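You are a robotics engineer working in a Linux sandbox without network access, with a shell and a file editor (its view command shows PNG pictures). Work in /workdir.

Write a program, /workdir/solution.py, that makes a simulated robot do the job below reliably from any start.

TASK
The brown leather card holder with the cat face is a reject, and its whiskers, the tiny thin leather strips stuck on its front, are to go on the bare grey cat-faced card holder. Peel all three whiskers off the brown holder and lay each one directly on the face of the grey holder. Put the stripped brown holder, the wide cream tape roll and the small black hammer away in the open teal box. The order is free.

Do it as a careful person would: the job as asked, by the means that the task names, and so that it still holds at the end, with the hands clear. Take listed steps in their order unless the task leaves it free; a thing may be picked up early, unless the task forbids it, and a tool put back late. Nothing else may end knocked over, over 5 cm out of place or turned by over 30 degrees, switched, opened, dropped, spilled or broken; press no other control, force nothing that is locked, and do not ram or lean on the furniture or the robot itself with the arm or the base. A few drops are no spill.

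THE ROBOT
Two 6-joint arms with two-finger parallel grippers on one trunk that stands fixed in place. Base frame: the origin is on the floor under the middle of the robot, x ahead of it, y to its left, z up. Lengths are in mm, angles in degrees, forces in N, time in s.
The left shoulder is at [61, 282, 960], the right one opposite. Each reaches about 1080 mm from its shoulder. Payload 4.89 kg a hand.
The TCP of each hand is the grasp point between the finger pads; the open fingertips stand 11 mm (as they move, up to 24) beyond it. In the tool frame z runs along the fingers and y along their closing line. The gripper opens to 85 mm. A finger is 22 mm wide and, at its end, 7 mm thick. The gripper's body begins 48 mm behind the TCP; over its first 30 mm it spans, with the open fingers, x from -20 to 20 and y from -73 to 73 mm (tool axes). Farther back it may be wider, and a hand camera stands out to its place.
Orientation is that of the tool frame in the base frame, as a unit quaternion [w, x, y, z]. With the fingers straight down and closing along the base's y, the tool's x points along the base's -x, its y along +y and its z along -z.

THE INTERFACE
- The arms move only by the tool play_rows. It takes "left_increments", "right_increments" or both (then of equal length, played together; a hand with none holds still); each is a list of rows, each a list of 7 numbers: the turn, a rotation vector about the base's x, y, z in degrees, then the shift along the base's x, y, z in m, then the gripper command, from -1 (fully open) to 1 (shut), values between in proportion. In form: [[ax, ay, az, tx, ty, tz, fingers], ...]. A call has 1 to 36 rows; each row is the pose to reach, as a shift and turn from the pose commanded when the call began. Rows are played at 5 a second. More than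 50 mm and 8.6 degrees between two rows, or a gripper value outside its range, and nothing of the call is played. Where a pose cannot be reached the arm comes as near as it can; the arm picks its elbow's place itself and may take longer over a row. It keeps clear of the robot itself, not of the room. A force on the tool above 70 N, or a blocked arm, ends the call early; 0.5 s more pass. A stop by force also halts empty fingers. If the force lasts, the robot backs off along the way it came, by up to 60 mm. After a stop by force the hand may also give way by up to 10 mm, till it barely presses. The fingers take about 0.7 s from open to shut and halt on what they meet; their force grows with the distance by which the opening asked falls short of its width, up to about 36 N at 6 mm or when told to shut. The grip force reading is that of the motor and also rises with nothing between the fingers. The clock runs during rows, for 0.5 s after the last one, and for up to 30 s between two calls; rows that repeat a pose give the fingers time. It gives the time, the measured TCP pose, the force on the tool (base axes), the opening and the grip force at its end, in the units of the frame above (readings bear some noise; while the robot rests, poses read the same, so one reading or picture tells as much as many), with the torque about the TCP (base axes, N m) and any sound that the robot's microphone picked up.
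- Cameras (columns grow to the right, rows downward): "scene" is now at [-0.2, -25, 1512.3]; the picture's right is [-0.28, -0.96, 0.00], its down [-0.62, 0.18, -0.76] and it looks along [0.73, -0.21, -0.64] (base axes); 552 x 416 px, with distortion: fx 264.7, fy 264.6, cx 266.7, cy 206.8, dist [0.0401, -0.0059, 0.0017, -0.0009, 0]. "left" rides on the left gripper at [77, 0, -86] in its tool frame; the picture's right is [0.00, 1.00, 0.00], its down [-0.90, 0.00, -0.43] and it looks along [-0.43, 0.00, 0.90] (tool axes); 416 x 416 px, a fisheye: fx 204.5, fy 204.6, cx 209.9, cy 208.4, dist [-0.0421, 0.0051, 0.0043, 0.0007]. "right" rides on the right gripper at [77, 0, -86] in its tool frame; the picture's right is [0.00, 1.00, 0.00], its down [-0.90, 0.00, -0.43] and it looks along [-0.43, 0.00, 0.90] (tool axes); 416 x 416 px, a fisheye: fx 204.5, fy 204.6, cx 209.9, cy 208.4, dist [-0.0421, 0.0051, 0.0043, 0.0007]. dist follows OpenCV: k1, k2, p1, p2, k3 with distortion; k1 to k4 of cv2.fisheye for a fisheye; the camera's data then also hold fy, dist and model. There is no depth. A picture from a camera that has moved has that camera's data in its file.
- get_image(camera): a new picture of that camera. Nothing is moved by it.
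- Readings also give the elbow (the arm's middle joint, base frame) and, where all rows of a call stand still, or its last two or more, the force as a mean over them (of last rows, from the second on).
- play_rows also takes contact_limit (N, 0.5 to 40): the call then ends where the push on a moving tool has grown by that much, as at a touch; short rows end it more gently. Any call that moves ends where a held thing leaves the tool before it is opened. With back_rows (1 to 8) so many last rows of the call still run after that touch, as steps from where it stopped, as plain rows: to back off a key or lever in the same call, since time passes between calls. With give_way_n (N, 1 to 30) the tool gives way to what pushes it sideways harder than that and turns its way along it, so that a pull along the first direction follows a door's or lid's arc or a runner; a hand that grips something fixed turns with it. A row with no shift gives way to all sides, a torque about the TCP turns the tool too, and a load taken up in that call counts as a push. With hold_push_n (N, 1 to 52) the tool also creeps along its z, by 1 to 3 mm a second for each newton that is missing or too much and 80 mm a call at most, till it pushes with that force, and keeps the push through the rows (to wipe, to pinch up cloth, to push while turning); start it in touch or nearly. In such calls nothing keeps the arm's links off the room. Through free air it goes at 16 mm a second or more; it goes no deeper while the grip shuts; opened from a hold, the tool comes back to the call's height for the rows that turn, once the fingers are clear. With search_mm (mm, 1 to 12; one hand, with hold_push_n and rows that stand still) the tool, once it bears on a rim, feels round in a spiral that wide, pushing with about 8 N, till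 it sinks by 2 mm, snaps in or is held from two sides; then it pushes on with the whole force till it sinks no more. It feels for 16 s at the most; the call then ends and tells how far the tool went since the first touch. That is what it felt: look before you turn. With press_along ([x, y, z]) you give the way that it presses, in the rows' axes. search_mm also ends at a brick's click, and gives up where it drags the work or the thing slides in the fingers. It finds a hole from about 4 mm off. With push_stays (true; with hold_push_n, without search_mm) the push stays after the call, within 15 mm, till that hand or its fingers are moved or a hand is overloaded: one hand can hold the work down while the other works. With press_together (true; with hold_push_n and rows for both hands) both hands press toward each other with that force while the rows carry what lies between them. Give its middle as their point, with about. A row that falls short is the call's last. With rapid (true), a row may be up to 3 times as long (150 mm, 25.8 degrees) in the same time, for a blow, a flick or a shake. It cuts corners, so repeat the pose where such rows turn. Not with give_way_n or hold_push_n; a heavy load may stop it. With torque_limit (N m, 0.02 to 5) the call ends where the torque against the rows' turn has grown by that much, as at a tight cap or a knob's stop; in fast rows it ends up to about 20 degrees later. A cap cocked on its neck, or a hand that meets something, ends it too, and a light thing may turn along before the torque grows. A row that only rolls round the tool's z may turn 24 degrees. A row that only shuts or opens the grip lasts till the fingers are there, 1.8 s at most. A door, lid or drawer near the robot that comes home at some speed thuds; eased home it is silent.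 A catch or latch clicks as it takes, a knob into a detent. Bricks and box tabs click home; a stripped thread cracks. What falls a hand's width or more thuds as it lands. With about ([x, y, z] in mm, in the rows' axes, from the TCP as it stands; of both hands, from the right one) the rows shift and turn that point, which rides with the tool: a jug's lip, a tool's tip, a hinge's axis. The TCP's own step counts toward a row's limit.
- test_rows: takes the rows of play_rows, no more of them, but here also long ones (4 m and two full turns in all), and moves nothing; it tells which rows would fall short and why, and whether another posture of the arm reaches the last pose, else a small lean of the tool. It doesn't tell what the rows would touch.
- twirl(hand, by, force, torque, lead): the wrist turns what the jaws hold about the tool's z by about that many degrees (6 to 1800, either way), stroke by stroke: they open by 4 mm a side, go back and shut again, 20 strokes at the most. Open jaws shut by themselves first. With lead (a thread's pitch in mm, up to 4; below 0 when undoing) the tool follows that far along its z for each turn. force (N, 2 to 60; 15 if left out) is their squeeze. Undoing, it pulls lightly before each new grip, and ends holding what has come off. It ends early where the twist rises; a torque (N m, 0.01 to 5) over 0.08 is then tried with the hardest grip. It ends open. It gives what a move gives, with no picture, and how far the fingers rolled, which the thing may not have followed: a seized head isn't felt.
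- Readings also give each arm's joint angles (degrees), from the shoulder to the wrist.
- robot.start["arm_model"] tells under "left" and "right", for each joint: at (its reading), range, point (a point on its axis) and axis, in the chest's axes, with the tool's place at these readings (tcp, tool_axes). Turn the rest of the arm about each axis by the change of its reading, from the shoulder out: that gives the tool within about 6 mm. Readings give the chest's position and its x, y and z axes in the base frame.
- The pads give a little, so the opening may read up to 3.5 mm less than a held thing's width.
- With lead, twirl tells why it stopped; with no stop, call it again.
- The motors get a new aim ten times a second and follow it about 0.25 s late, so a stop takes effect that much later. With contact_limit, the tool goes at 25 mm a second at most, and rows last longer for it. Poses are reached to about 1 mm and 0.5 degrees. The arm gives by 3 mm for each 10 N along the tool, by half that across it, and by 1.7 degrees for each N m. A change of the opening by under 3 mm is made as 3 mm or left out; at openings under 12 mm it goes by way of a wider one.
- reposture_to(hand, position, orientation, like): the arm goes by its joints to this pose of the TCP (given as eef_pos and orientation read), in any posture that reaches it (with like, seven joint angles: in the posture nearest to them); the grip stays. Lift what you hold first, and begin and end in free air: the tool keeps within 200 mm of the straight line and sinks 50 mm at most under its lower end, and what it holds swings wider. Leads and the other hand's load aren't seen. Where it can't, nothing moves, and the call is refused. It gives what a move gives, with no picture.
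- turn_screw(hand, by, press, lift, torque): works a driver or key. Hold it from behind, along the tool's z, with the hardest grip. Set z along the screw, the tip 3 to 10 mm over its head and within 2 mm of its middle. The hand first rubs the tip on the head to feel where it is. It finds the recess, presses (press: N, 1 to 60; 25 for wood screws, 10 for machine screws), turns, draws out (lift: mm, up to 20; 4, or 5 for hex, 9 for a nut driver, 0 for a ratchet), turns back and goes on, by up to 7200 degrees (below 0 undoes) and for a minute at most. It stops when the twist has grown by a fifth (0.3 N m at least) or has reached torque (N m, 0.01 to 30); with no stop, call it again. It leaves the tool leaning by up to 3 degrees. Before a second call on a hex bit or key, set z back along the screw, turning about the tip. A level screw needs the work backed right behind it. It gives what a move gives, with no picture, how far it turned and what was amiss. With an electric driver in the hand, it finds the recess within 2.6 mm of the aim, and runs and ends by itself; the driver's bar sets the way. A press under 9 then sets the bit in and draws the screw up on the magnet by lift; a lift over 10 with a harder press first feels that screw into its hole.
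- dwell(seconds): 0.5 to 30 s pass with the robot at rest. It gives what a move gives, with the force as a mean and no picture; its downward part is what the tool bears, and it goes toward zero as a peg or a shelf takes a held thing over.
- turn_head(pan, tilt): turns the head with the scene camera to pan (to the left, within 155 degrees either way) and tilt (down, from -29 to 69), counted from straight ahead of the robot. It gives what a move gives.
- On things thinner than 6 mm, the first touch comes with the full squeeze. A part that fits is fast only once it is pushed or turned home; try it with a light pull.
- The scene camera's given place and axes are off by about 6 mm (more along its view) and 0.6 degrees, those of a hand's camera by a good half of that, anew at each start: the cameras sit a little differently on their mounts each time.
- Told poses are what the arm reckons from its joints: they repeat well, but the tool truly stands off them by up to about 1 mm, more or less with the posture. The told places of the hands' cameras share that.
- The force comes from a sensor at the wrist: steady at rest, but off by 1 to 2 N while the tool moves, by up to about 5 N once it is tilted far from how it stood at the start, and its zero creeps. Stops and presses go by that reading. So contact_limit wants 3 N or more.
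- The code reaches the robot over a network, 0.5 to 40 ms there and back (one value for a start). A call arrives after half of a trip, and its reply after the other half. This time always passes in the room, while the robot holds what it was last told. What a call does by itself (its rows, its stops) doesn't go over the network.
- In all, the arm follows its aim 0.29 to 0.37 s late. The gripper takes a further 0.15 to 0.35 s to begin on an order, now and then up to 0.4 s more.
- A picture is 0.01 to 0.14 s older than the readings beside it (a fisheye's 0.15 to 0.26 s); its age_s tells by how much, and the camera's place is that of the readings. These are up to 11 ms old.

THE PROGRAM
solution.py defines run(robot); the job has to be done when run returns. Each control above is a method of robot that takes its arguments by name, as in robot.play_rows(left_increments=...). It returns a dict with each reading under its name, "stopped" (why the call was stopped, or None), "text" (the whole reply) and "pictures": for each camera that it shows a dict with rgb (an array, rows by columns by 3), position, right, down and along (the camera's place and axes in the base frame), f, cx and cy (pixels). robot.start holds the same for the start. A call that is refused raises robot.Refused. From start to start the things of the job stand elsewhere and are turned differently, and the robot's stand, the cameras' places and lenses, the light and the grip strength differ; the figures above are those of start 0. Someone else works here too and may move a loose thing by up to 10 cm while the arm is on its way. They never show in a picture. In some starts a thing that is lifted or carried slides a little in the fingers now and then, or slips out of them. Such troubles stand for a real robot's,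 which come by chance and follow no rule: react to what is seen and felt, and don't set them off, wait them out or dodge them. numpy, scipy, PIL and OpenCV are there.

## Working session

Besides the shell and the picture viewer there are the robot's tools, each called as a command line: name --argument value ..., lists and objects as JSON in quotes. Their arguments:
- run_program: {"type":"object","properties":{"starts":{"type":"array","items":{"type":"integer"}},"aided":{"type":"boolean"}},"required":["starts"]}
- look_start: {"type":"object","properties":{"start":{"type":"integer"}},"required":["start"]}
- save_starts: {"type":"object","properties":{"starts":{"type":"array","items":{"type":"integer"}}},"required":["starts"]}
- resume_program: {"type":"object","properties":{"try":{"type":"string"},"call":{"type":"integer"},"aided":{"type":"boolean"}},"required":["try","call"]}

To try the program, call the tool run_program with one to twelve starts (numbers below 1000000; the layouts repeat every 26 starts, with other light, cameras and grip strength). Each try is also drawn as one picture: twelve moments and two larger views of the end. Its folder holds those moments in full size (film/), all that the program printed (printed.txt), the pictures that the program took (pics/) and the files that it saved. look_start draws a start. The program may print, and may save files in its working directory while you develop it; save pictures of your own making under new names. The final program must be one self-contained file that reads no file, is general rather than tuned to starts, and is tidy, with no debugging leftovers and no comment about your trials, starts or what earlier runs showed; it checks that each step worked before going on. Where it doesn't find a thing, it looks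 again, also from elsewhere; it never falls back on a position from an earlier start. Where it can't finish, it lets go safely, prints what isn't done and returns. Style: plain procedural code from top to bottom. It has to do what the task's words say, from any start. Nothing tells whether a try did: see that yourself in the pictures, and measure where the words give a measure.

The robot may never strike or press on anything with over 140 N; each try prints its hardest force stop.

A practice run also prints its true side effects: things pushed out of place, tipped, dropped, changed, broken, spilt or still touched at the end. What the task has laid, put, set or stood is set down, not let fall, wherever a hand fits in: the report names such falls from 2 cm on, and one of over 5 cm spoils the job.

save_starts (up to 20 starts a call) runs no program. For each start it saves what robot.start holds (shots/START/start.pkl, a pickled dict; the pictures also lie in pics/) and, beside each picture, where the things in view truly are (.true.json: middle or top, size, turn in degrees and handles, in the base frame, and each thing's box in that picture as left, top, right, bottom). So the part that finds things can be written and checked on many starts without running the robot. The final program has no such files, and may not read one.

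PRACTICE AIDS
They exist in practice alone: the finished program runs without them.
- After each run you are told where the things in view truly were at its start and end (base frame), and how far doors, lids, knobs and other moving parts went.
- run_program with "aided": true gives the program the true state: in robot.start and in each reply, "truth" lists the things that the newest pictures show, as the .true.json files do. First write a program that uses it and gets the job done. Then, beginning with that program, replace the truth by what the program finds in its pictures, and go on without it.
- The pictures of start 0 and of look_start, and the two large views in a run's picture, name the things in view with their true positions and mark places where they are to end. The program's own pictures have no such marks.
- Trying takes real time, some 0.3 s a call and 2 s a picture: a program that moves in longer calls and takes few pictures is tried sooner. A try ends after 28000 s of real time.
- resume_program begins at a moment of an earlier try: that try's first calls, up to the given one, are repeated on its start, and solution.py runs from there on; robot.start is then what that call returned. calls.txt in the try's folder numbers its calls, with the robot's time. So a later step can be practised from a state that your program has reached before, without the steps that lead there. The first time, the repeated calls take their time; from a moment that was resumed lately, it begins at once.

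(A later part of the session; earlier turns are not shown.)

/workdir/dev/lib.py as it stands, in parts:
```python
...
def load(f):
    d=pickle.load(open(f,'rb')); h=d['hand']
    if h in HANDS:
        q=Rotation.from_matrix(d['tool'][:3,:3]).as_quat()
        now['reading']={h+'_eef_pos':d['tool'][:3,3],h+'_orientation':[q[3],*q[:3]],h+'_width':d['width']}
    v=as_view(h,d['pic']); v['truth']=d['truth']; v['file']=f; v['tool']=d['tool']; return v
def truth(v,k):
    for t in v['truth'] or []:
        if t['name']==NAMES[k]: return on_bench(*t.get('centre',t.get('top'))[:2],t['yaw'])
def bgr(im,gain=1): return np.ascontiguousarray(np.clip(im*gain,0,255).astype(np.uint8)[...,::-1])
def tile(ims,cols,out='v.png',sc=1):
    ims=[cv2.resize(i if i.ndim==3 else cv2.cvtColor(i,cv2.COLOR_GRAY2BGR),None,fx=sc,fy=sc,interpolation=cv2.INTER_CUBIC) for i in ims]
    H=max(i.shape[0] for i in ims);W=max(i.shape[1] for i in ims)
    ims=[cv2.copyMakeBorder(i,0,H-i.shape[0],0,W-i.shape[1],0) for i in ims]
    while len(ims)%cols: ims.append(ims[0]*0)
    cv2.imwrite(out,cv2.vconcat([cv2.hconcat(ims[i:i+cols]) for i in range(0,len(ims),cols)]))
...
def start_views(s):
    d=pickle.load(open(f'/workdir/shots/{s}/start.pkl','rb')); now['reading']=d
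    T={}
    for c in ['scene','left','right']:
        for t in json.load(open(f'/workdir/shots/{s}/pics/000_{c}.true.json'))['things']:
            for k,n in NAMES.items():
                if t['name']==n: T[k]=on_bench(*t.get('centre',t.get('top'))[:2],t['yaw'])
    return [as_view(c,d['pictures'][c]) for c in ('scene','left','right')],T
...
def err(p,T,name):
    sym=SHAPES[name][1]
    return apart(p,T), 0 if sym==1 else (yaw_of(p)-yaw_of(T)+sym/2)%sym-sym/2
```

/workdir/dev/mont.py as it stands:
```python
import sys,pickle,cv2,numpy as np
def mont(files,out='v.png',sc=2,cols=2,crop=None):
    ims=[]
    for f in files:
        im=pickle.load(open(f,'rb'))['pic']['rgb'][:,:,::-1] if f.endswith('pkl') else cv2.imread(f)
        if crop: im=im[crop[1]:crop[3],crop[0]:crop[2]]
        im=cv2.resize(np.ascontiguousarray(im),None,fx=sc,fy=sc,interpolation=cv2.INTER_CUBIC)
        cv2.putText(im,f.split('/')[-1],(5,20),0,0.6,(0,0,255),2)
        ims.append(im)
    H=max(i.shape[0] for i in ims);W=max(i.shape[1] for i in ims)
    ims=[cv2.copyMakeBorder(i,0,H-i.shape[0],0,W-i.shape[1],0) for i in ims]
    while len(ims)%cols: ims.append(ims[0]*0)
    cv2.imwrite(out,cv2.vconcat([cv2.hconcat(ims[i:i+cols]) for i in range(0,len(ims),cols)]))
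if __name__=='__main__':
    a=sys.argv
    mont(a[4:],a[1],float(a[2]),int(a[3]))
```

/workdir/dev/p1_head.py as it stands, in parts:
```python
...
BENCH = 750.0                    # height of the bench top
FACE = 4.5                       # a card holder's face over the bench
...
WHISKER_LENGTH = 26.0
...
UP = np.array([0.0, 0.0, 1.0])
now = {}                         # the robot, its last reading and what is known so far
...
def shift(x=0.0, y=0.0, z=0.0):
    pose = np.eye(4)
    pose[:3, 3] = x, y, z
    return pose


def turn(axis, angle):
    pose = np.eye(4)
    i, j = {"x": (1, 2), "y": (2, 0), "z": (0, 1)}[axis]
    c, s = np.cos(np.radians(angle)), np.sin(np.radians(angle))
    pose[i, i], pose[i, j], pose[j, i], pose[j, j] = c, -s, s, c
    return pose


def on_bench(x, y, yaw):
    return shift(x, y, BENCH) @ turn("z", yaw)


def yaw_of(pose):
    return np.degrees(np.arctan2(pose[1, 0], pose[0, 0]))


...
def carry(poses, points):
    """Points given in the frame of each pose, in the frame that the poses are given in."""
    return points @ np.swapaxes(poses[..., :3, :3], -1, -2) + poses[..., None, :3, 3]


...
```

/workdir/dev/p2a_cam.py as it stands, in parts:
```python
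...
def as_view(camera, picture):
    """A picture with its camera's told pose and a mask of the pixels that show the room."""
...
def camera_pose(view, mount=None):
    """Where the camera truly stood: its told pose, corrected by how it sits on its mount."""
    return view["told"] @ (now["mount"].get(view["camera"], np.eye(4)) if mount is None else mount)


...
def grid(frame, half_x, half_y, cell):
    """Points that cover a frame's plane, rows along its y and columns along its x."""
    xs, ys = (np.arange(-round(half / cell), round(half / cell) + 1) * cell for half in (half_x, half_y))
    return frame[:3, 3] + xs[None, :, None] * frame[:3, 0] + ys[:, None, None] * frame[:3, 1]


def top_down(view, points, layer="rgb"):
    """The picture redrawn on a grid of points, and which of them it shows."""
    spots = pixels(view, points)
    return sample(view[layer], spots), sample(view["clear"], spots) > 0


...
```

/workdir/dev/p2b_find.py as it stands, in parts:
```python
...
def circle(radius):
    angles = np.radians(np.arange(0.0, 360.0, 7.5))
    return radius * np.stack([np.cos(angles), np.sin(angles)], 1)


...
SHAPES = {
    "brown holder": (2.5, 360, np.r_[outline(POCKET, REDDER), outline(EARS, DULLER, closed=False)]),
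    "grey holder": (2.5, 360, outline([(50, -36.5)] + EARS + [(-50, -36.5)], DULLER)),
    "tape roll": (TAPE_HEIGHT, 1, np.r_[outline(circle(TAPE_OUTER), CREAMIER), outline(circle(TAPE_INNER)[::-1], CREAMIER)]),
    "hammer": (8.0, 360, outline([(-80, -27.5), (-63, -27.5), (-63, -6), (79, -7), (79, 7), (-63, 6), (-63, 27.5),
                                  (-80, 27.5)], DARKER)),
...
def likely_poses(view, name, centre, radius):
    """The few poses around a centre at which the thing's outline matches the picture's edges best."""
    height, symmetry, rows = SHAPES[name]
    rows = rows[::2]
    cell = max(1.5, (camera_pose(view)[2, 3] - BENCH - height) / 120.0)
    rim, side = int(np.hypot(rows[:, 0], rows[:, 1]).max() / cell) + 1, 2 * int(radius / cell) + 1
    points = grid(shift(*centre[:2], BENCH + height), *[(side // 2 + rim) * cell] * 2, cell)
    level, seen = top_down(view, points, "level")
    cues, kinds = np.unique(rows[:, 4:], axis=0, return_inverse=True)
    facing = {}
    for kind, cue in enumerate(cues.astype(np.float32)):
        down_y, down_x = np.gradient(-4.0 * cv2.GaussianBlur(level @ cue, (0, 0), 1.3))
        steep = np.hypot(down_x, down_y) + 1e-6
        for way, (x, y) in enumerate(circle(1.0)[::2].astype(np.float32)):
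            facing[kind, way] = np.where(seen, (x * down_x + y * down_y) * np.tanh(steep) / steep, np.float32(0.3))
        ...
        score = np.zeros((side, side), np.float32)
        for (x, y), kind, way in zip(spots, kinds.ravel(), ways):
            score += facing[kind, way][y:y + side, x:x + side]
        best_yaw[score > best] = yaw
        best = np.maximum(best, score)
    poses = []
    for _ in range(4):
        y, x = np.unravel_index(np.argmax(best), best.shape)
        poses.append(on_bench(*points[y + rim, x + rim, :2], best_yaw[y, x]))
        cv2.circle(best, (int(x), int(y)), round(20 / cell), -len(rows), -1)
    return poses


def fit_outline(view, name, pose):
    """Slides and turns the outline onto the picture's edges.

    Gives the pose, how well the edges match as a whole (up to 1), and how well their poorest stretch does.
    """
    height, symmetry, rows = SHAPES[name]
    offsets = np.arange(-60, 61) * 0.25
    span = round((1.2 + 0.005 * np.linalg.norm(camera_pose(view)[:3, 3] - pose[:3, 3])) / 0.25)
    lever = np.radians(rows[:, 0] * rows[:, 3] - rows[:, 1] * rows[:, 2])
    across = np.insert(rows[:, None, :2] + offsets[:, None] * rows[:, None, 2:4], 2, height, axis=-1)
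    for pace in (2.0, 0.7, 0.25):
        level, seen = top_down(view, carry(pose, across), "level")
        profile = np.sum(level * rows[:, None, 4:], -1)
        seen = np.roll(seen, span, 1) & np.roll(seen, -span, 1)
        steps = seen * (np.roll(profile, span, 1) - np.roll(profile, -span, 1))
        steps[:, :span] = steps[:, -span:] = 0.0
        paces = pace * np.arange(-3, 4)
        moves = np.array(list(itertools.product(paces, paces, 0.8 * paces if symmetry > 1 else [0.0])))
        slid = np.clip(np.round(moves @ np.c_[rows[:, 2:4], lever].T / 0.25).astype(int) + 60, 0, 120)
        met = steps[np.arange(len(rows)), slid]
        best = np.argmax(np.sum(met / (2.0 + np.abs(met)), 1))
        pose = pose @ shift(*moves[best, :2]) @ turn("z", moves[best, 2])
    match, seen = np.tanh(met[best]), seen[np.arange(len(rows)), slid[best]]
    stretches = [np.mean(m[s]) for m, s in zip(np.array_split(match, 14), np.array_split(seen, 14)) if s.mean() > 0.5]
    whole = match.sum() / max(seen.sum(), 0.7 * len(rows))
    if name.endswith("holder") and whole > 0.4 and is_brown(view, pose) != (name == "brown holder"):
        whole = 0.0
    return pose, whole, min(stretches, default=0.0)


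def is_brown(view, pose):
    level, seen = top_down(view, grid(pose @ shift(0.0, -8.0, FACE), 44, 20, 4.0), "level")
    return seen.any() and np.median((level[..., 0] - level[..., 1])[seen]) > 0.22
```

View /workdir/v.png

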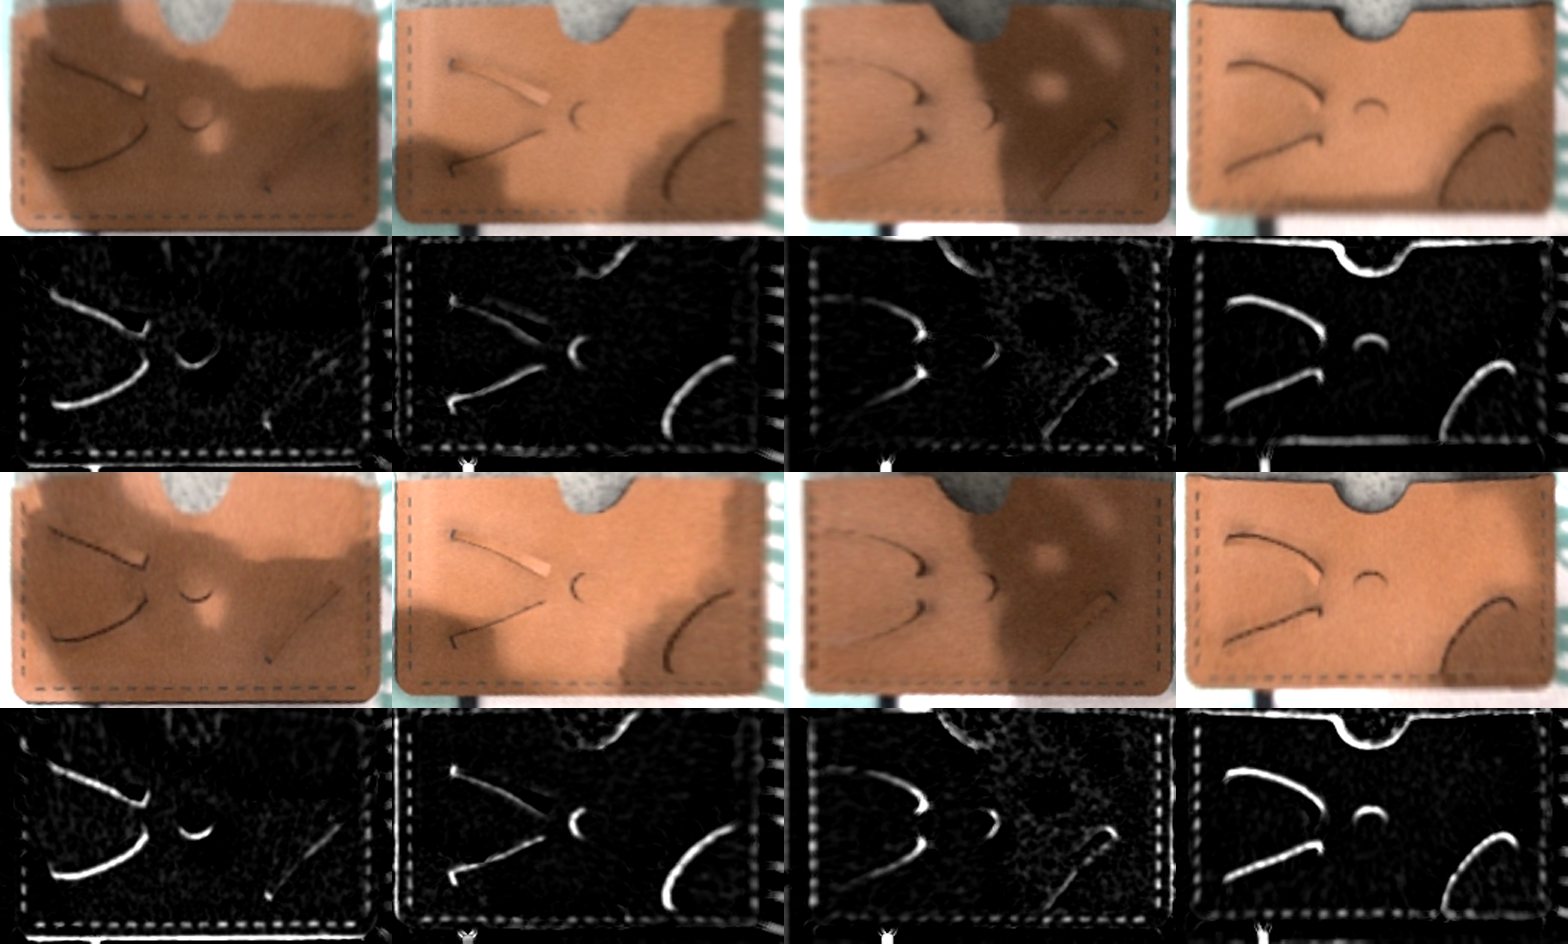

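```bash
cd /workdir; cat > dev/t_tall.py <<'E'
exec(open('/workdir/dev/lib.py').read())
for s in range(26):
    th={}
    for c in ['scene','left','right']:
        for t in json.load(open(f'/workdir/shots/{s}/pics/000_{c}.true.json'))['things']:
            th[t['name']]={**th.get(t['name'],{}),**t}
    if s==0:
        for n,t in th.items():
            p=t.get('centre',t.get('top'))
            if p[2]>765: print(n,p,t.get('size'),t.get('yaw'))
    if 'small hammer' not in th: print(s,'no hammer');continue
    h=np.array(th['small hammer']['centre'])
    near=sorted((np.linalg.norm(np.array(t.get('centre',t.get('top')))[:2]-h[:2]),n,t.get('centre',t.get('top'))[2]) for n,t in th.items() if t.get('centre',t.get('top'))[2]>752 and n!='small hammer')
    b=np.array(th['gift box']['centre']) if 'gift box' in th else h
    print(s,h[:2],th['small hammer']['yaw'],(h-b)[:2],[(round(d),n[-12:],z) for d,n,z in near[:3]],[(round(d),n) for d,n,z in near if z>800][:1])
E
python3 dev/t_tall.py; ls runs/005_start0 runs/006_start0
```

```text
0 [ 910. -201.] -134.0 [0. 0.] [(267, ' card holder', 753.0), (370, 'ed tape roll', 762.0), (436, 'n cat holder', 753.0)] []
1 [ 850. -360.] -78.0 [0. 0.] [(286, ' card holder', 753.0), (390, 'ed tape roll', 762.0), (456, 'n cat holder', 753.0)] []
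2 [ 823. -289.] -149.0 [0. 0.] [(219, ' card holder', 753.0), (337, 'ed tape roll', 762.0), (388, 'n cat holder', 753.0)] []
3 [ 286. -677.] 78.0 [-199. -127.] [(218, ' card holder', 753.0), (236, 'gift box', 798.0), (352, 'ed tape roll', 762.0)] []
4 [ 944. -326.] -111.0 [0. 0.] [(330, ' card holder', 753.0), (433, 'ed tape roll', 762.0), (498, 'n cat holder', 753.0)] []
5 [ 941. -238.] 177.0 [0. 0.] [(264, ' card holder', 753.0), (370, 'ed tape roll', 762.0), (434, 'n cat holder', 753.0)] []
6 [ 986. -358.] -120.0 [0. 0.] [(332, ' card holder', 753.0), (433, 'ed tape roll', 762.0), (500, 'n cat holder', 753.0)] []
7 [ 876. -359.] -94.0 [   3. -242.] [(242, 'gift box', 798.0), (257, ' card holder', 753.0), (374, 'ed tape roll', 762.0)] []
8 [ 823. -310.] -135.0 [0. 0.] [(285, ' card holder', 753.0), (400, 'ed tape roll', 762.0), (454, 'n cat holder', 753.0)] []
9 [ 819. -269.] -147.0 [0. 0.] [(251, ' card holder', 753.0), (360, 'ed tape roll', 762.0), (421, 'n cat holder', 753.0)] []
10 [ 802. -140.] -144.0 [0. 0.] [(250, ' card holder', 753.0), (368, 'ed tape roll', 762.0), (419, 'n cat holder', 753.0)] []
11 [ 963. -214.] -68.0 [0. 0.] [(265, ' card holder', 753.0), (357, 'ed tape roll', 762.0), (432, 'n cat holder', 753.0)] []
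12 [ 835. -199.] -75.0 [0. 0.] [(267, ' card holder', 753.0), (389, 'ed tape roll', 762.0), (436, 'n cat holder', 753.0)] []
13 [ 876. -165.] 19.0 [0. 0.] [(267, ' card holder', 753.0), (370, 'ed tape roll', 762.0), (436, 'n cat holder', 753.0)] []
14 [ 804. -304.] -129.0 [  37. -223.] [(226, 'gift box', 798.0), (265, ' card holder', 753.0), (367, 'ed tape roll', 762.0)] []
15 [ 891. -304.] -86.0 [0. 0.] [(279, ' card holder', 753.0), (394, 'ed tape roll', 762.0), (447, 'n cat holder', 753.0)] []
16 [ 824. -154.] -91.0 [0. 0.] [(273, ' card holder', 753.0), (387, 'ed tape roll', 762.0), (444, 'n cat holder', 753.0)] []
17 [ 818. -136.] -5.0 [0. 0.] [(256, ' card holder', 753.0), (368, 'ed tape roll', 762.0), (426, 'n cat holder', 753.0)] []
18 [ 891. -159.] -77.0 [0. 0.] [(274, ' card holder', 753.0), (370, 'ed tape roll', 762.0), (443, 'n cat holder', 753.0)] []
19 [ 892. -108.] -122.0 [0. 0.] [(289, ' card holder', 753.0), (389, 'ed tape roll', 762.0), (457, 'n cat holder', 753.0)] []
20 [1040. -286.] -157.0 [0. 0.] [(319, ' card holder', 753.0), (426, 'ed tape roll', 762.0), (489, 'n cat holder', 753.0)] []
21 [ 702. -224.] 122.0 [0. 0.] [(196, ' card holder', 753.0), (334, 'ed tape roll', 762.0), (363, 'n cat holder', 753.0)] []
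22 [ 927. -145.] -124.0 [0. 0.] [(239, ' card holder', 753.0), (345, 'ed tape roll', 762.0), (409, 'n cat holder', 753.0)] []
23 [ 931. -257.] -31.0 [0. 0.] [(272, ' card holder', 753.0), (385, 'ed tape roll', 762.0), (441, 'n cat holder', 753.0)] []
24 [ 835. -281.] 179.0 [  32. -235.] [(237, 'gift box', 798.0), (270, ' card holder', 753.0), (377, 'ed tape roll', 762.0)] []
25 [ 844. -237.] -138.0 [0. 0.] [(246, ' card holder', 753.0), (361, 'ed tape roll', 762.0), (416, 'n cat holder', 753.0)] []
runs/005_start0:
a.pkl
b.pkl
c.pkl
calls.txt
d.pkl
e.pkl
f.pkl
film
film.png
pics
printed.txt
solution.py

runs/006_start0:
c1.pkl
c2.pkl
c3.pkl
calls.txt
film
film.png
l1.pkl
l2.pkl
l3.pkl
p1.pkl
p2.pkl
p3.pkl
pics
printed.txt
s1.pkl
s2.pkl
s3.pkl
s4.pkl
solution.py
t1.pkl
t2.pkl
t3.pkl
```

```bash
cd /workdir; cat > dev/t_tall.py <<'E'
exec(open('/workdir/dev/lib.py').read())
ims=[]
for s in (0,3,11,20):
    V,T=start_views(s)
    F=T['brown']@shift(400,100)
    P=grid(F,600,450,2.0)
    im,seen=top_down(V[0],P)
    for v in V[1:]:
        a,sn=top_down(v,P); sn&=np.linalg.norm(P[...,:2]-camera_pose(v)[:2,3],axis=-1)<520
        im[sn]=a[sn]
    im=bgr(im,1.3)[::-1].copy()
    for x in range(0,601,50): cv2.line(im,(x,0),(x,8),(0,0,255))
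    ims.append(im)
tile(ims,2)
E
python3 dev/t_tall.py
```

```text
(no output)
```

View /workdir/v.png

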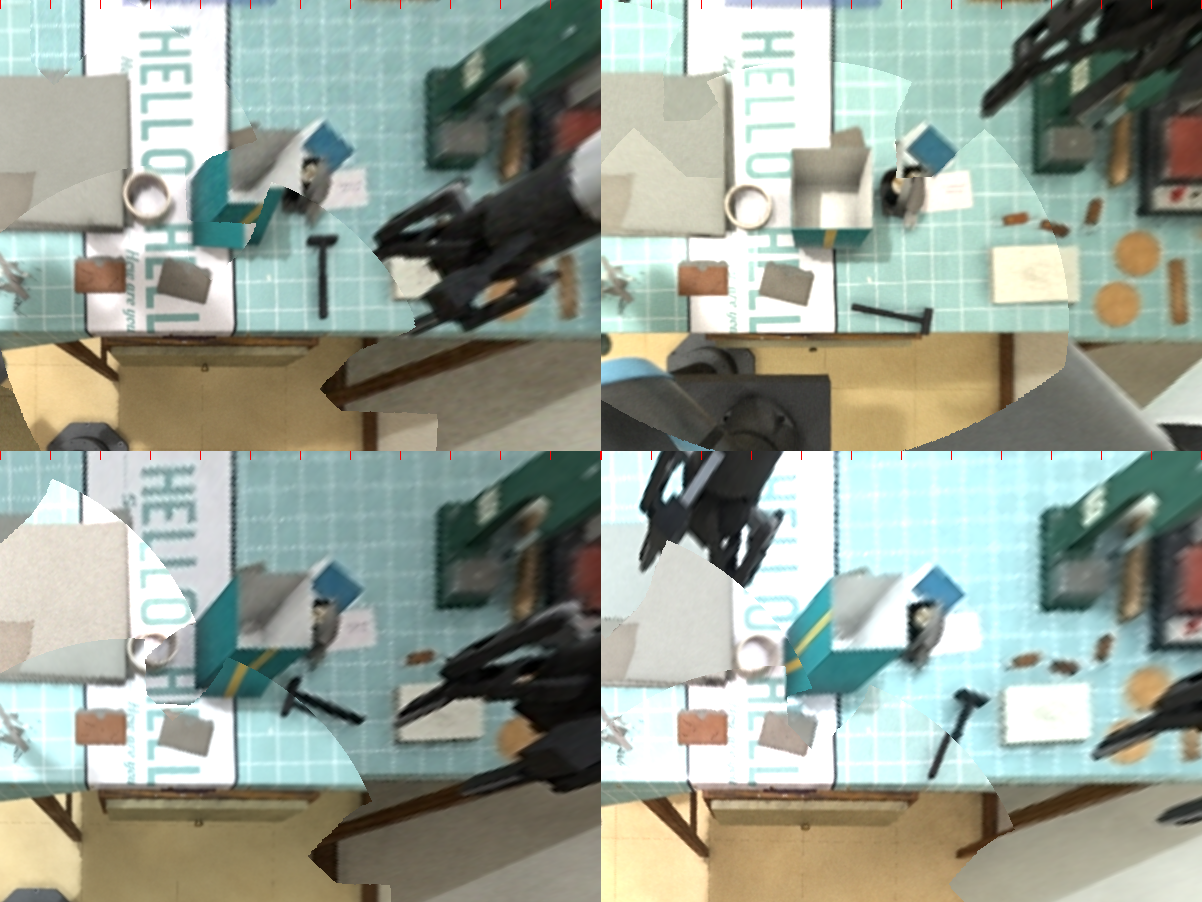

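```bash
cd /workdir; python3 - <<'E'
import pickle
for n in ('c1','l1','l3','s1','t3','p1'):
    d=pickle.load(open(f'runs/006_start0/{n}.pkl','rb')); print(n,d.keys())
E
python3 dev/mont.py v.png 1 3 runs/006_start0/{c1,l1,l3,t1,t3,p3}.pkl
```

```text
c1 dict_keys(['pic', 'truth', 'state'])
l1 dict_keys(['pic', 'truth', 'state'])
l3 dict_keys(['pic', 'truth', 'state'])
s1 dict_keys(['pic', 'truth', 'state'])
t3 dict_keys(['pic', 'truth', 'state'])
p1 dict_keys(['pic', 'truth', 'state'])
```

View /workdir/v.png

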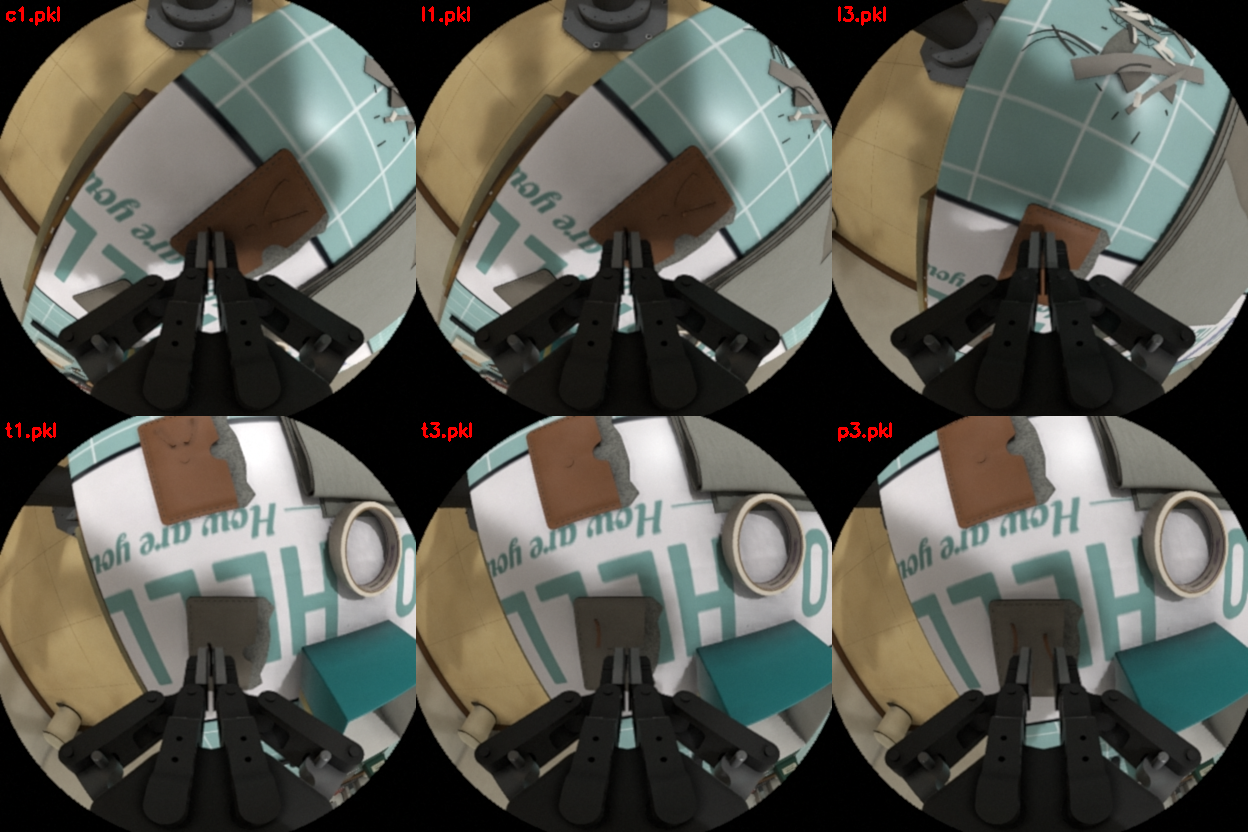

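```bash
cd /workdir; python3 - <<'E'
s=open('/workdir/dev/p2b_find.py').read()
a=s.index('def fit_outline')
s=s[:a]+'''def fit_outline(view, name, pose):
    """Slides and turns the outline onto the picture's edges; gives the pose and how well they match (up to 1)."""
    height, symmetry, rows = SHAPES[name]
    offsets = np.arange(-60, 61) * 0.25
    span = round((1.2 + 0.005 * np.linalg.norm(camera_pose(view)[:3, 3] - pose[:3, 3])) / 0.25)
    lever = np.radians(rows[:, 0] * rows[:, 3] - rows[:, 1] * rows[:, 2])
    across = np.insert(rows[:, None, :2] + offsets[:, None] * rows[:, None, 2:4], 2, height, axis=-1)
    for pace in (2.0, 0.7, 0.25):
        level, seen = top_down(view, carry(pose, across), "level")
        profile = np.sum(level * rows[:, None, 4:], -1)
        seen = np.roll(seen, span, 1) & np.roll(seen, -span, 1)
        steps = seen * (np.roll(profile, span, 1) - np.roll(profile, -span, 1))
        steps[:, :span] = steps[:, -span:] = 0.0
        paces = pace * np.arange(-3, 4)
        moves = np.array(list(itertools.product(paces, paces, 0.8 * paces if symmetry > 1 else [0.0])))
        slid = np.clip(np.round(moves @ np.c_[rows[:, 2:4], lever].T / 0.25).astype(int) + 60, 0, 120)
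        met = steps[np.arange(len(rows)), slid]
        best = np.argmax(np.sum(met / (2.0 + np.abs(met)), 1))
        pose = pose @ shift(*moves[best, :2]) @ turn("z", moves[best, 2])
    match = np.tanh(met[best]).sum() / max(seen[:, 60].sum(), 0.7 * len(rows))
    return pose, match if has_its_colours(view, name, pose) else 0.0


def has_its_colours(view, name, pose):
    """Tells the brown holder from the grey one, and the hammer from dark shapes on the tan floor."""
    if name.endswith("holder"):
        level, seen = top_down(view, grid(pose @ shift(0.0, -8.0, FACE), 44, 20, 4.0), "level")
        return seen.any() and (np.median(redness(level)[seen]) > 0.22) == (name == "brown holder")
    if name == "hammer":
        level, seen = top_down(view, grid(pose @ shift(-25.0), 70, 40, 4.0), "level")
        return seen.any() and np.percentile((level[..., 0] - level[..., 2])[seen], 25) < 0.15
    return True


def redness(level):
    return level[..., 0] - level[..., 1]


def spot(view, name, centre, radius):
    """The best match for a thing within a radius of a point of the surface it lies on."""
    return max((fit_outline(view, name, pose) for pose in likely_poses(view, name, centre, radius)),
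               key=lambda fit: fit[1])


# ---------------------------------------------------------------- finding whiskers

STRIP_CELL = 0.5
STRIP = np.array([(x, 0.0, 0.0) for x in np.linspace(-WHISKER_LENGTH / 2, WHISKER_LENGTH / 2, 9)])
NOSE = np.c_[circle(4.5)[::6] + (0.0, -7.5), np.full(8, FACE)]


def disc(diameter):
    return cv2.getStructuringElement(cv2.MORPH_ELLIPSE, (2 * round(diameter / STRIP_CELL / 2) + 1,) * 2)


def strips(evidence, points, least):
    """The whisker-long streaks in a map of evidence (0 to 1) over a grid of points, the clearest first."""
    evidence, found = evidence.astype(np.float32), []
    half = round(11.0 / STRIP_CELL)
    lines = np.zeros((18, 2 * half + 1, 2 * half + 1), np.float32)
    for line, end in zip(lines, np.round(half * np.array([turn("z", 10 * i)[:2, 0] for i in range(18)])).astype(int)):
        cv2.line(line, (half - end).tolist(), (half + end).tolist(), 1.0)
    for _ in range(6):
        widened = cv2.dilate(evidence, disc(2.0))
        scores = np.array([cv2.filter2D(widened, -1, line / line.sum(), borderType=cv2.BORDER_CONSTANT) for line in lines])
        way, y, x = np.unravel_index(np.argmax(scores), scores.shape)
        if scores[way, y, x] < least:
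            break
        pose = shift(*points[y, x]) @ turn("z", 10 * way)
        for _ in range(3):
            along, across = np.abs((points - pose[:3, 3]) @ pose[:3, :2]).transpose(2, 0, 1)
            near = (along < 16.0) & (across < 4.5)
            weights = evidence[near] ** 2 + 1e-9
            axis = np.linalg.eigh(np.cov(points[near, :2].T, aweights=weights))[1][:, 1]
            pose = shift(*np.average(points[near], 0, weights)) @ turn("z", np.degrees(np.arctan2(axis[1], axis[0])))
        if evidence[(along > 19.0) & (along < 30.0) & (across < 4.5)].sum() < 0.5 * evidence[near].sum():
            found.append(pose)
        evidence[near] = 0.0
    return found


def stuck_whiskers(sightings):
    """The whiskers on the brown holder, in its frame. Brown on brown, they show by their dark flanks alone."""
    points = grid(shift(0.0, -8.0, FACE), 52, 32, STRIP_CELL)
    x, y = np.abs(points[..., 0]), points[..., 1]
    plain = (x < 45.0) & (y > -31.5) & (y < 18.0) & (np.hypot(x, y - 21.0) > 13.0) & (np.hypot(x, y + 7.5) > 7.5)
    flanks = []
    for view, pose in sightings:
        level, seen = top_down(view, carry(pose, points), "level")
        dark = cv2.morphologyEx(cv2.GaussianBlur(level[..., :2].mean(-1), (0, 0), 0.7), cv2.MORPH_BLACKHAT, disc(3.0))
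        dark = (dark - np.median(dark[plain]) * 2.0) * plain * seen
        flanks.append(cv2.dilate(np.clip(dark / 0.08, 0.0, 1.0), disc(2.0)))
    return strips(np.mean(flanks, 0), points, 0.4)


def loose_whiskers(view, frame, points):
    """The whiskers that stand out by their colour on a grid of points, both in the given frame."""
    level, seen = top_down(view, carry(frame, points), "level")
    red = cv2.GaussianBlur(redness(level), (0, 0), 1.0)
    ground = cv2.blur(cv2.morphologyEx(red, cv2.MORPH_OPEN, disc(8.0)), (9, 9))
    return strips(np.clip((red - np.maximum(ground + 0.05, 0.1)) / 0.12, 0.0, 1.0) * seen, points, 0.5)
'''
s=s.replace('points = grid(shift(*centre[:2], BENCH + height),','points = grid(shift(*centre + height * UP),')
s=s.replace('poses.append(on_bench(*points[y + rim, x + rim, :2], best_yaw[y, x]))','poses.append(shift(*points[y + rim, x + rim] - height * UP) @ turn("z", best_yaw[y, x]))')
open('/workdir/dev/p2b_find.py','w').write(s)
E
cat > dev/t_wh.py <<'E'
exec(open('/workdir/dev/lib.py').read())
def d(p): return (round(p[0,3],1),round(p[1,3],1),round((yaw_of(p)+90)%180-90))
for run in ('007_start8','007_start20'):
    now['mount']=pickle.load(open(f'runs/{run}/mount.pk','rb'))
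    V=[load(f) for f in sorted(glob.glob(f'runs/{run}/0[4-7]*.pkl'))]
    S=[(v,spot(v,'brown holder',truth(v,'brown')[:3,3],40)[0]) for v in V]
    for k in (2,3):
      for c in itertools.combinations(range(4),k):
        t=time.time();W=stuck_whiskers([S[i] for i in c]); print(c,sorted(tuple(map(float,d(p))) for p in W),round(time.time()-t,1))
now['mount']={}
for n in ('t1','t2','t3','p1','p2','p3'):
    D=pickle.load(open(f'runs/006_start0/{n}.pkl','rb')); now['reading']=D['state']; v=as_view('right',D['pic']); v['truth']=D['truth']
    G,q=spot(v,'grey holder',truth(v,'grey')[:3,3],100)
    print(n,q,err(G,truth(v,'grey'),'grey holder'),[d(p) for p in loose_whiskers(v,G,grid(shift(0,-8,FACE),65,45,.5))],[d(p) for p in loose_whiskers(v,np.eye(4),grid(shift(*camera_pose(v)[:2,3],BENCH),130,130,.5))])
E
python3 dev/t_wh.py | sed 's/np.float64//g'
```

```text
(0, 1) [(-25.3, -17.4, 24.0), (-24.7, 2.0, -23.0), (-14.5, 4.3, -26.0), (27.9, -17.6, 46.0)] 0.2
(0, 2) [(-44.2, -21.2, 90.0), (-40.8, 4.3, 69.0), (-21.7, 1.0, -26.0), (-21.6, -16.8, 28.0), (27.5, -17.2, 47.0)] 0.3
(0, 3) [(-25.2, -17.5, 22.0), (-24.8, 2.6, -22.0), (-5.1, -30.7, 0.0), (26.8, -18.5, 47.0), (33.6, -30.2, 4.0)] 0.3
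(1, 2) [(-44.0, -17.6, -89.0), (-43.3, 7.7, -84.0), (-22.4, -16.3, 24.0), (-20.6, 0.3, -28.0), (27.9, -17.6, 47.0)] 0.3
(1, 3) [(-25.8, -17.3, 22.0), (-24.4, 2.2, -22.0), (-9.6, -30.9, 0.0), (27.3, -18.0, 47.0), (30.8, -30.2, 4.0)] 0.3
(2, 3) [(-41.0, 2.3, 69.0), (-21.6, 1.7, -27.0), (-21.5, -16.1, 21.0), (-10.4, -30.9, 0.0), (26.9, -18.5, 48.0), (33.7, -30.3, 4.0)] 0.3
(0, 1, 2) [(-23.3, -16.8, 24.0), (-22.9, 1.3, -24.0), (27.9, -17.4, 47.0)] 0.2
(0, 1, 3) [(-25.5, -17.4, 22.0), (-24.7, 2.3, -22.0), (-4.5, -30.6, 0.0), (27.3, -18.1, 47.0), (33.1, -29.7, 6.0)] 0.3
(0, 2, 3) [(-23.1, 1.9, -23.0), (-22.8, -16.8, 23.0), (-10.2, -30.7, 0.0), (27.1, -18.1, 47.0), (32.6, -30.1, 4.0)] 0.3
(1, 2, 3) [(-23.6, -16.6, 22.0), (-22.6, 1.6, -24.0), (-10.3, -30.8, 0.0), (27.3, -18.1, 48.0), (31.9, -30.0, 5.0)] 0.2
(0, 1) [(-25.6, 2.5, -24.0), (-25.3, -17.2, 23.0), (19.6, -27.9, -33.0), (29.5, -15.9, 45.0), (44.0, -18.9, 89.0)] 0.3
(0, 2) [(-43.4, 0.7, 88.0), (-41.4, -21.3, 59.0), (-23.3, 2.3, -25.0), (-22.3, -16.8, 28.0), (20.8, -7.6, 6.0), (28.4, -16.8, 47.0)] 0.3
(0, 3) [(-25.1, -17.5, 21.0), (-25.1, 2.8, -21.0), (28.0, -17.7, 47.0)] 0.2
(1, 2) [(-44.1, -18.2, -88.0), (-44.1, 7.4, 90.0), (-23.4, -16.8, 25.0), (-23.1, 1.7, -26.0), (27.7, -17.7, 49.0), (43.6, -18.1, -90.0)] 0.3
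(1, 3) [(-25.9, -17.5, 22.0), (-25.0, 2.3, -23.0), (27.5, -18.0, 48.0), (43.2, -18.6, -87.0)] 0.3
(2, 3) [(-43.8, -17.9, -87.0), (-43.4, 7.3, -84.0), (-22.6, -16.7, 23.0), (-22.6, 2.4, -24.0), (-2.8, -30.5, -2.0), (27.3, -18.5, 48.0)] 0.3
(0, 1, 2) [(-43.6, -17.3, -89.0), (-24.2, 2.2, -24.0), (-23.6, -16.9, 25.0), (28.3, -17.1, 47.0), (43.4, -18.1, 89.0)] 0.2
(0, 1, 3) [(-25.4, -17.3, 22.0), (-25.3, 2.5, -23.0), (27.9, -17.6, 48.0), (43.0, -18.3, -88.0)] 0.2
(0, 2, 3) [(-42.5, -17.6, -83.0), (-40.3, 6.1, -61.0), (-23.8, 2.6, -23.0), (-23.3, -17.0, 24.0), (27.8, -17.9, 47.0)] 0.2
(1, 2, 3) [(-43.5, -19.6, -86.0), (-24.1, -17.0, 23.0), (-23.6, 2.2, -24.0), (27.3, -18.3, 49.0), (42.6, -18.1, -87.0)] 0.3
t1 0.7169439797427826 ((2.356384215759508), (-1.3599999999999852)) [] []
t2 0.8116508600114672 ((3.1043126040451345), (0.040000000000020464)) [((-17.9), (-16.8), 0)] [((697.1), (-10.7), -59)]
t3 0.7692835205135862 ((2.0587868956251985), (-0.23999999999998067)) [((-16.7), (-16.8), 0)] [((696.0), (-9.7), -59)]
p1 0.6795865756286587 ((1.1651635738013488), (1.8000000000000114)) [((-16.5), (-17.0), -2)] [((697.1), (-10.0), -59)]
p2 0.8123972020496049 ((1.5870296921822475), (0.2400000000000091)) [((-17.7), (-16.6), 0), ((21.9), (-4.5), -2)] [((727.5), (-38.3), -61), ((695.7), (-9.7), -59)]
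p3 0.7626356337975833 ((1.6444960996923204), (0.03999999999999204)) [((-16.7), (-16.9), 0), ((-9.8), (8.8), 15)] [((697.5), (-8.8), -59), ((723.9), (-1.2), -44)]
```

```bash
cd /workdir; sed -i 's/plain = (x < 45.0) \& (y > -31.5) \& (y < 18.0)/plain = (x < 42.0) \& (y > -29.0) \& (y < 17.5)/' dev/p2b_find.py; cat > dev/t_wh.py <<'E'
exec(open('/workdir/dev/lib.py').read())
exec(open('/workdir/dev/p2b_find.py').read().replace('found.append(pose)','found.append(pose); SC.append(round(float(scores[way,y,x]),2))').replace('points, 0.4)','points, 0.15)'))
def d(p): return (round(p[0,3],1),round(p[1,3],1),round((yaw_of(p)+90)%180-90))
for run in ('007_start8','007_start20'):
    now['mount']=pickle.load(open(f'runs/{run}/mount.pk','rb'))
    V=[load(f) for f in sorted(glob.glob(f'runs/{run}/0[4-7]*.pkl'))]
    S=[(v,spot(v,'brown holder',truth(v,'brown')[:3,3],40)[0]) for v in V]
    for k in (2,3):
      for c in itertools.combinations(range(4),k):
        SC=[];W=stuck_whiskers([S[i] for i in c]); print(c,[tuple(map(float,d(p))) for p in W[:4]],SC)
E
python3 dev/t_wh.py | sed 's/np.float64//g'
```

```text
(0, 1) [(-25.2, -17.4, 24.0), (-24.7, 2.0, -23.0), (28.0, -17.4, 45.0), (-14.5, 4.2, -26.0)] [1.0, 0.96, 0.8, 0.46, 0.3, 0.28]
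(0, 2) [(-21.7, 1.0, -26.0), (-21.6, -16.8, 28.0), (27.7, -17.0, 46.0), (-37.5, 8.4, 31.0)] [0.95, 0.93, 0.75, 0.38, 0.38, 0.35]
(0, 3) [(-25.3, -17.5, 22.0), (-24.8, 2.6, -22.0), (27.2, -17.9, 45.0), (36.7, -17.7, 59.0)] [1.0, 1.0, 0.81, 0.35, 0.31, 0.25]
(1, 2) [(28.1, -17.2, 47.0), (-22.4, -16.3, 24.0), (-20.7, 0.3, -28.0), (25.0, -10.0, 49.0)] [0.97, 0.91, 0.89, 0.34, 0.32, 0.31]
(1, 3) [(-25.8, -17.3, 22.0), (27.5, -17.7, 46.0), (-24.4, 2.2, -22.0), (35.5, -19.0, 52.0)] [1.0, 1.0, 0.96, 0.32, 0.23]
(2, 3) [(27.6, -17.5, 46.0), (-21.6, 1.7, -27.0), (-21.5, -16.1, 21.0), (-38.4, 5.1, -47.0)] [0.97, 0.95, 0.91, 0.35, 0.32, 0.32]
(0, 1, 2) [(-23.3, -16.8, 24.0), (-22.9, 1.3, -24.0), (28.0, -17.2, 46.0), (23.6, -11.2, 41.0)] [0.94, 0.92, 0.83, 0.31, 0.28]
(0, 1, 3) [(-25.5, -17.4, 22.0), (-24.7, 2.3, -22.0), (27.6, -17.6, 45.0), (35.3, -19.8, 51.0)] [1.0, 0.97, 0.87, 0.29, 0.25]
(0, 2, 3) [(-23.1, 1.9, -23.0), (-22.8, -16.8, 23.0), (27.5, -17.5, 46.0), (-38.8, 4.7, -82.0)] [0.96, 0.94, 0.84, 0.34, 0.29, 0.29]
(1, 2, 3) [(27.7, -17.5, 46.0), (-23.6, -16.6, 22.0), (-22.6, 1.6, -24.0), (-38.8, 4.9, -83.0)] [0.98, 0.93, 0.92, 0.29, 0.27, 0.25]
(0, 1) [(-25.2, -17.2, 23.0), (-25.6, 2.5, -24.0), (29.1, -16.3, 46.0), (30.9, -25.9, 10.0)] [1.0, 1.0, 0.94, 0.39, 0.36, 0.29]
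(0, 2) [(-23.3, 2.3, -25.0), (-22.3, -16.8, 28.0), (28.5, -16.8, 47.0), (20.8, -7.6, 6.0)] [1.0, 0.99, 0.93, 0.45, 0.36, 0.34]
(0, 3) [(-25.2, -17.5, 21.0), (-25.1, 2.8, -21.0), (28.3, -17.3, 46.0), (35.5, -20.1, 53.0)] [1.0, 1.0, 0.93, 0.38, 0.36, 0.3]
(1, 2) [(28.0, -17.3, 47.0), (-23.1, 1.7, -26.0), (-23.4, -16.8, 25.0), (17.4, -7.4, -16.0)] [1.0, 0.98, 0.98, 0.4, 0.36, 0.35]
(1, 3) [(-25.9, -17.5, 22.0), (27.7, -17.6, 46.0), (-25.0, 2.3, -23.0), (35.0, -19.8, 48.0)] [1.0, 1.0, 1.0, 0.39, 0.3, 0.25]
(2, 3) [(27.9, -17.7, 46.0), (-22.6, 2.4, -24.0), (-22.6, -16.7, 23.0), (35.7, -20.2, 53.0)] [1.0, 1.0, 0.99, 0.43, 0.41, 0.37]
(0, 1, 2) [(-23.6, -16.9, 25.0), (-24.2, 2.2, -24.0), (28.5, -16.9, 47.0), (17.7, -7.0, -18.0)] [0.99, 0.98, 0.95, 0.33, 0.29, 0.27]
(0, 1, 3) [(-25.4, -17.3, 22.0), (-25.3, 2.6, -23.0), (28.2, -17.2, 46.0), (35.4, -20.0, 52.0)] [1.0, 1.0, 0.95, 0.32, 0.25]
(0, 2, 3) [(-23.8, 2.6, -23.0), (-23.3, -17.0, 24.0), (28.1, -17.4, 46.0), (35.6, -20.6, 52.0)] [1.0, 0.99, 0.95, 0.36, 0.33, 0.33]
(1, 2, 3) [(27.7, -17.6, 47.0), (-23.6, 2.2, -24.0), (-24.1, -17.0, 23.0), (35.6, -19.8, 53.0)] [1.0, 0.99, 0.98, 0.36, 0.3, 0.29]
```

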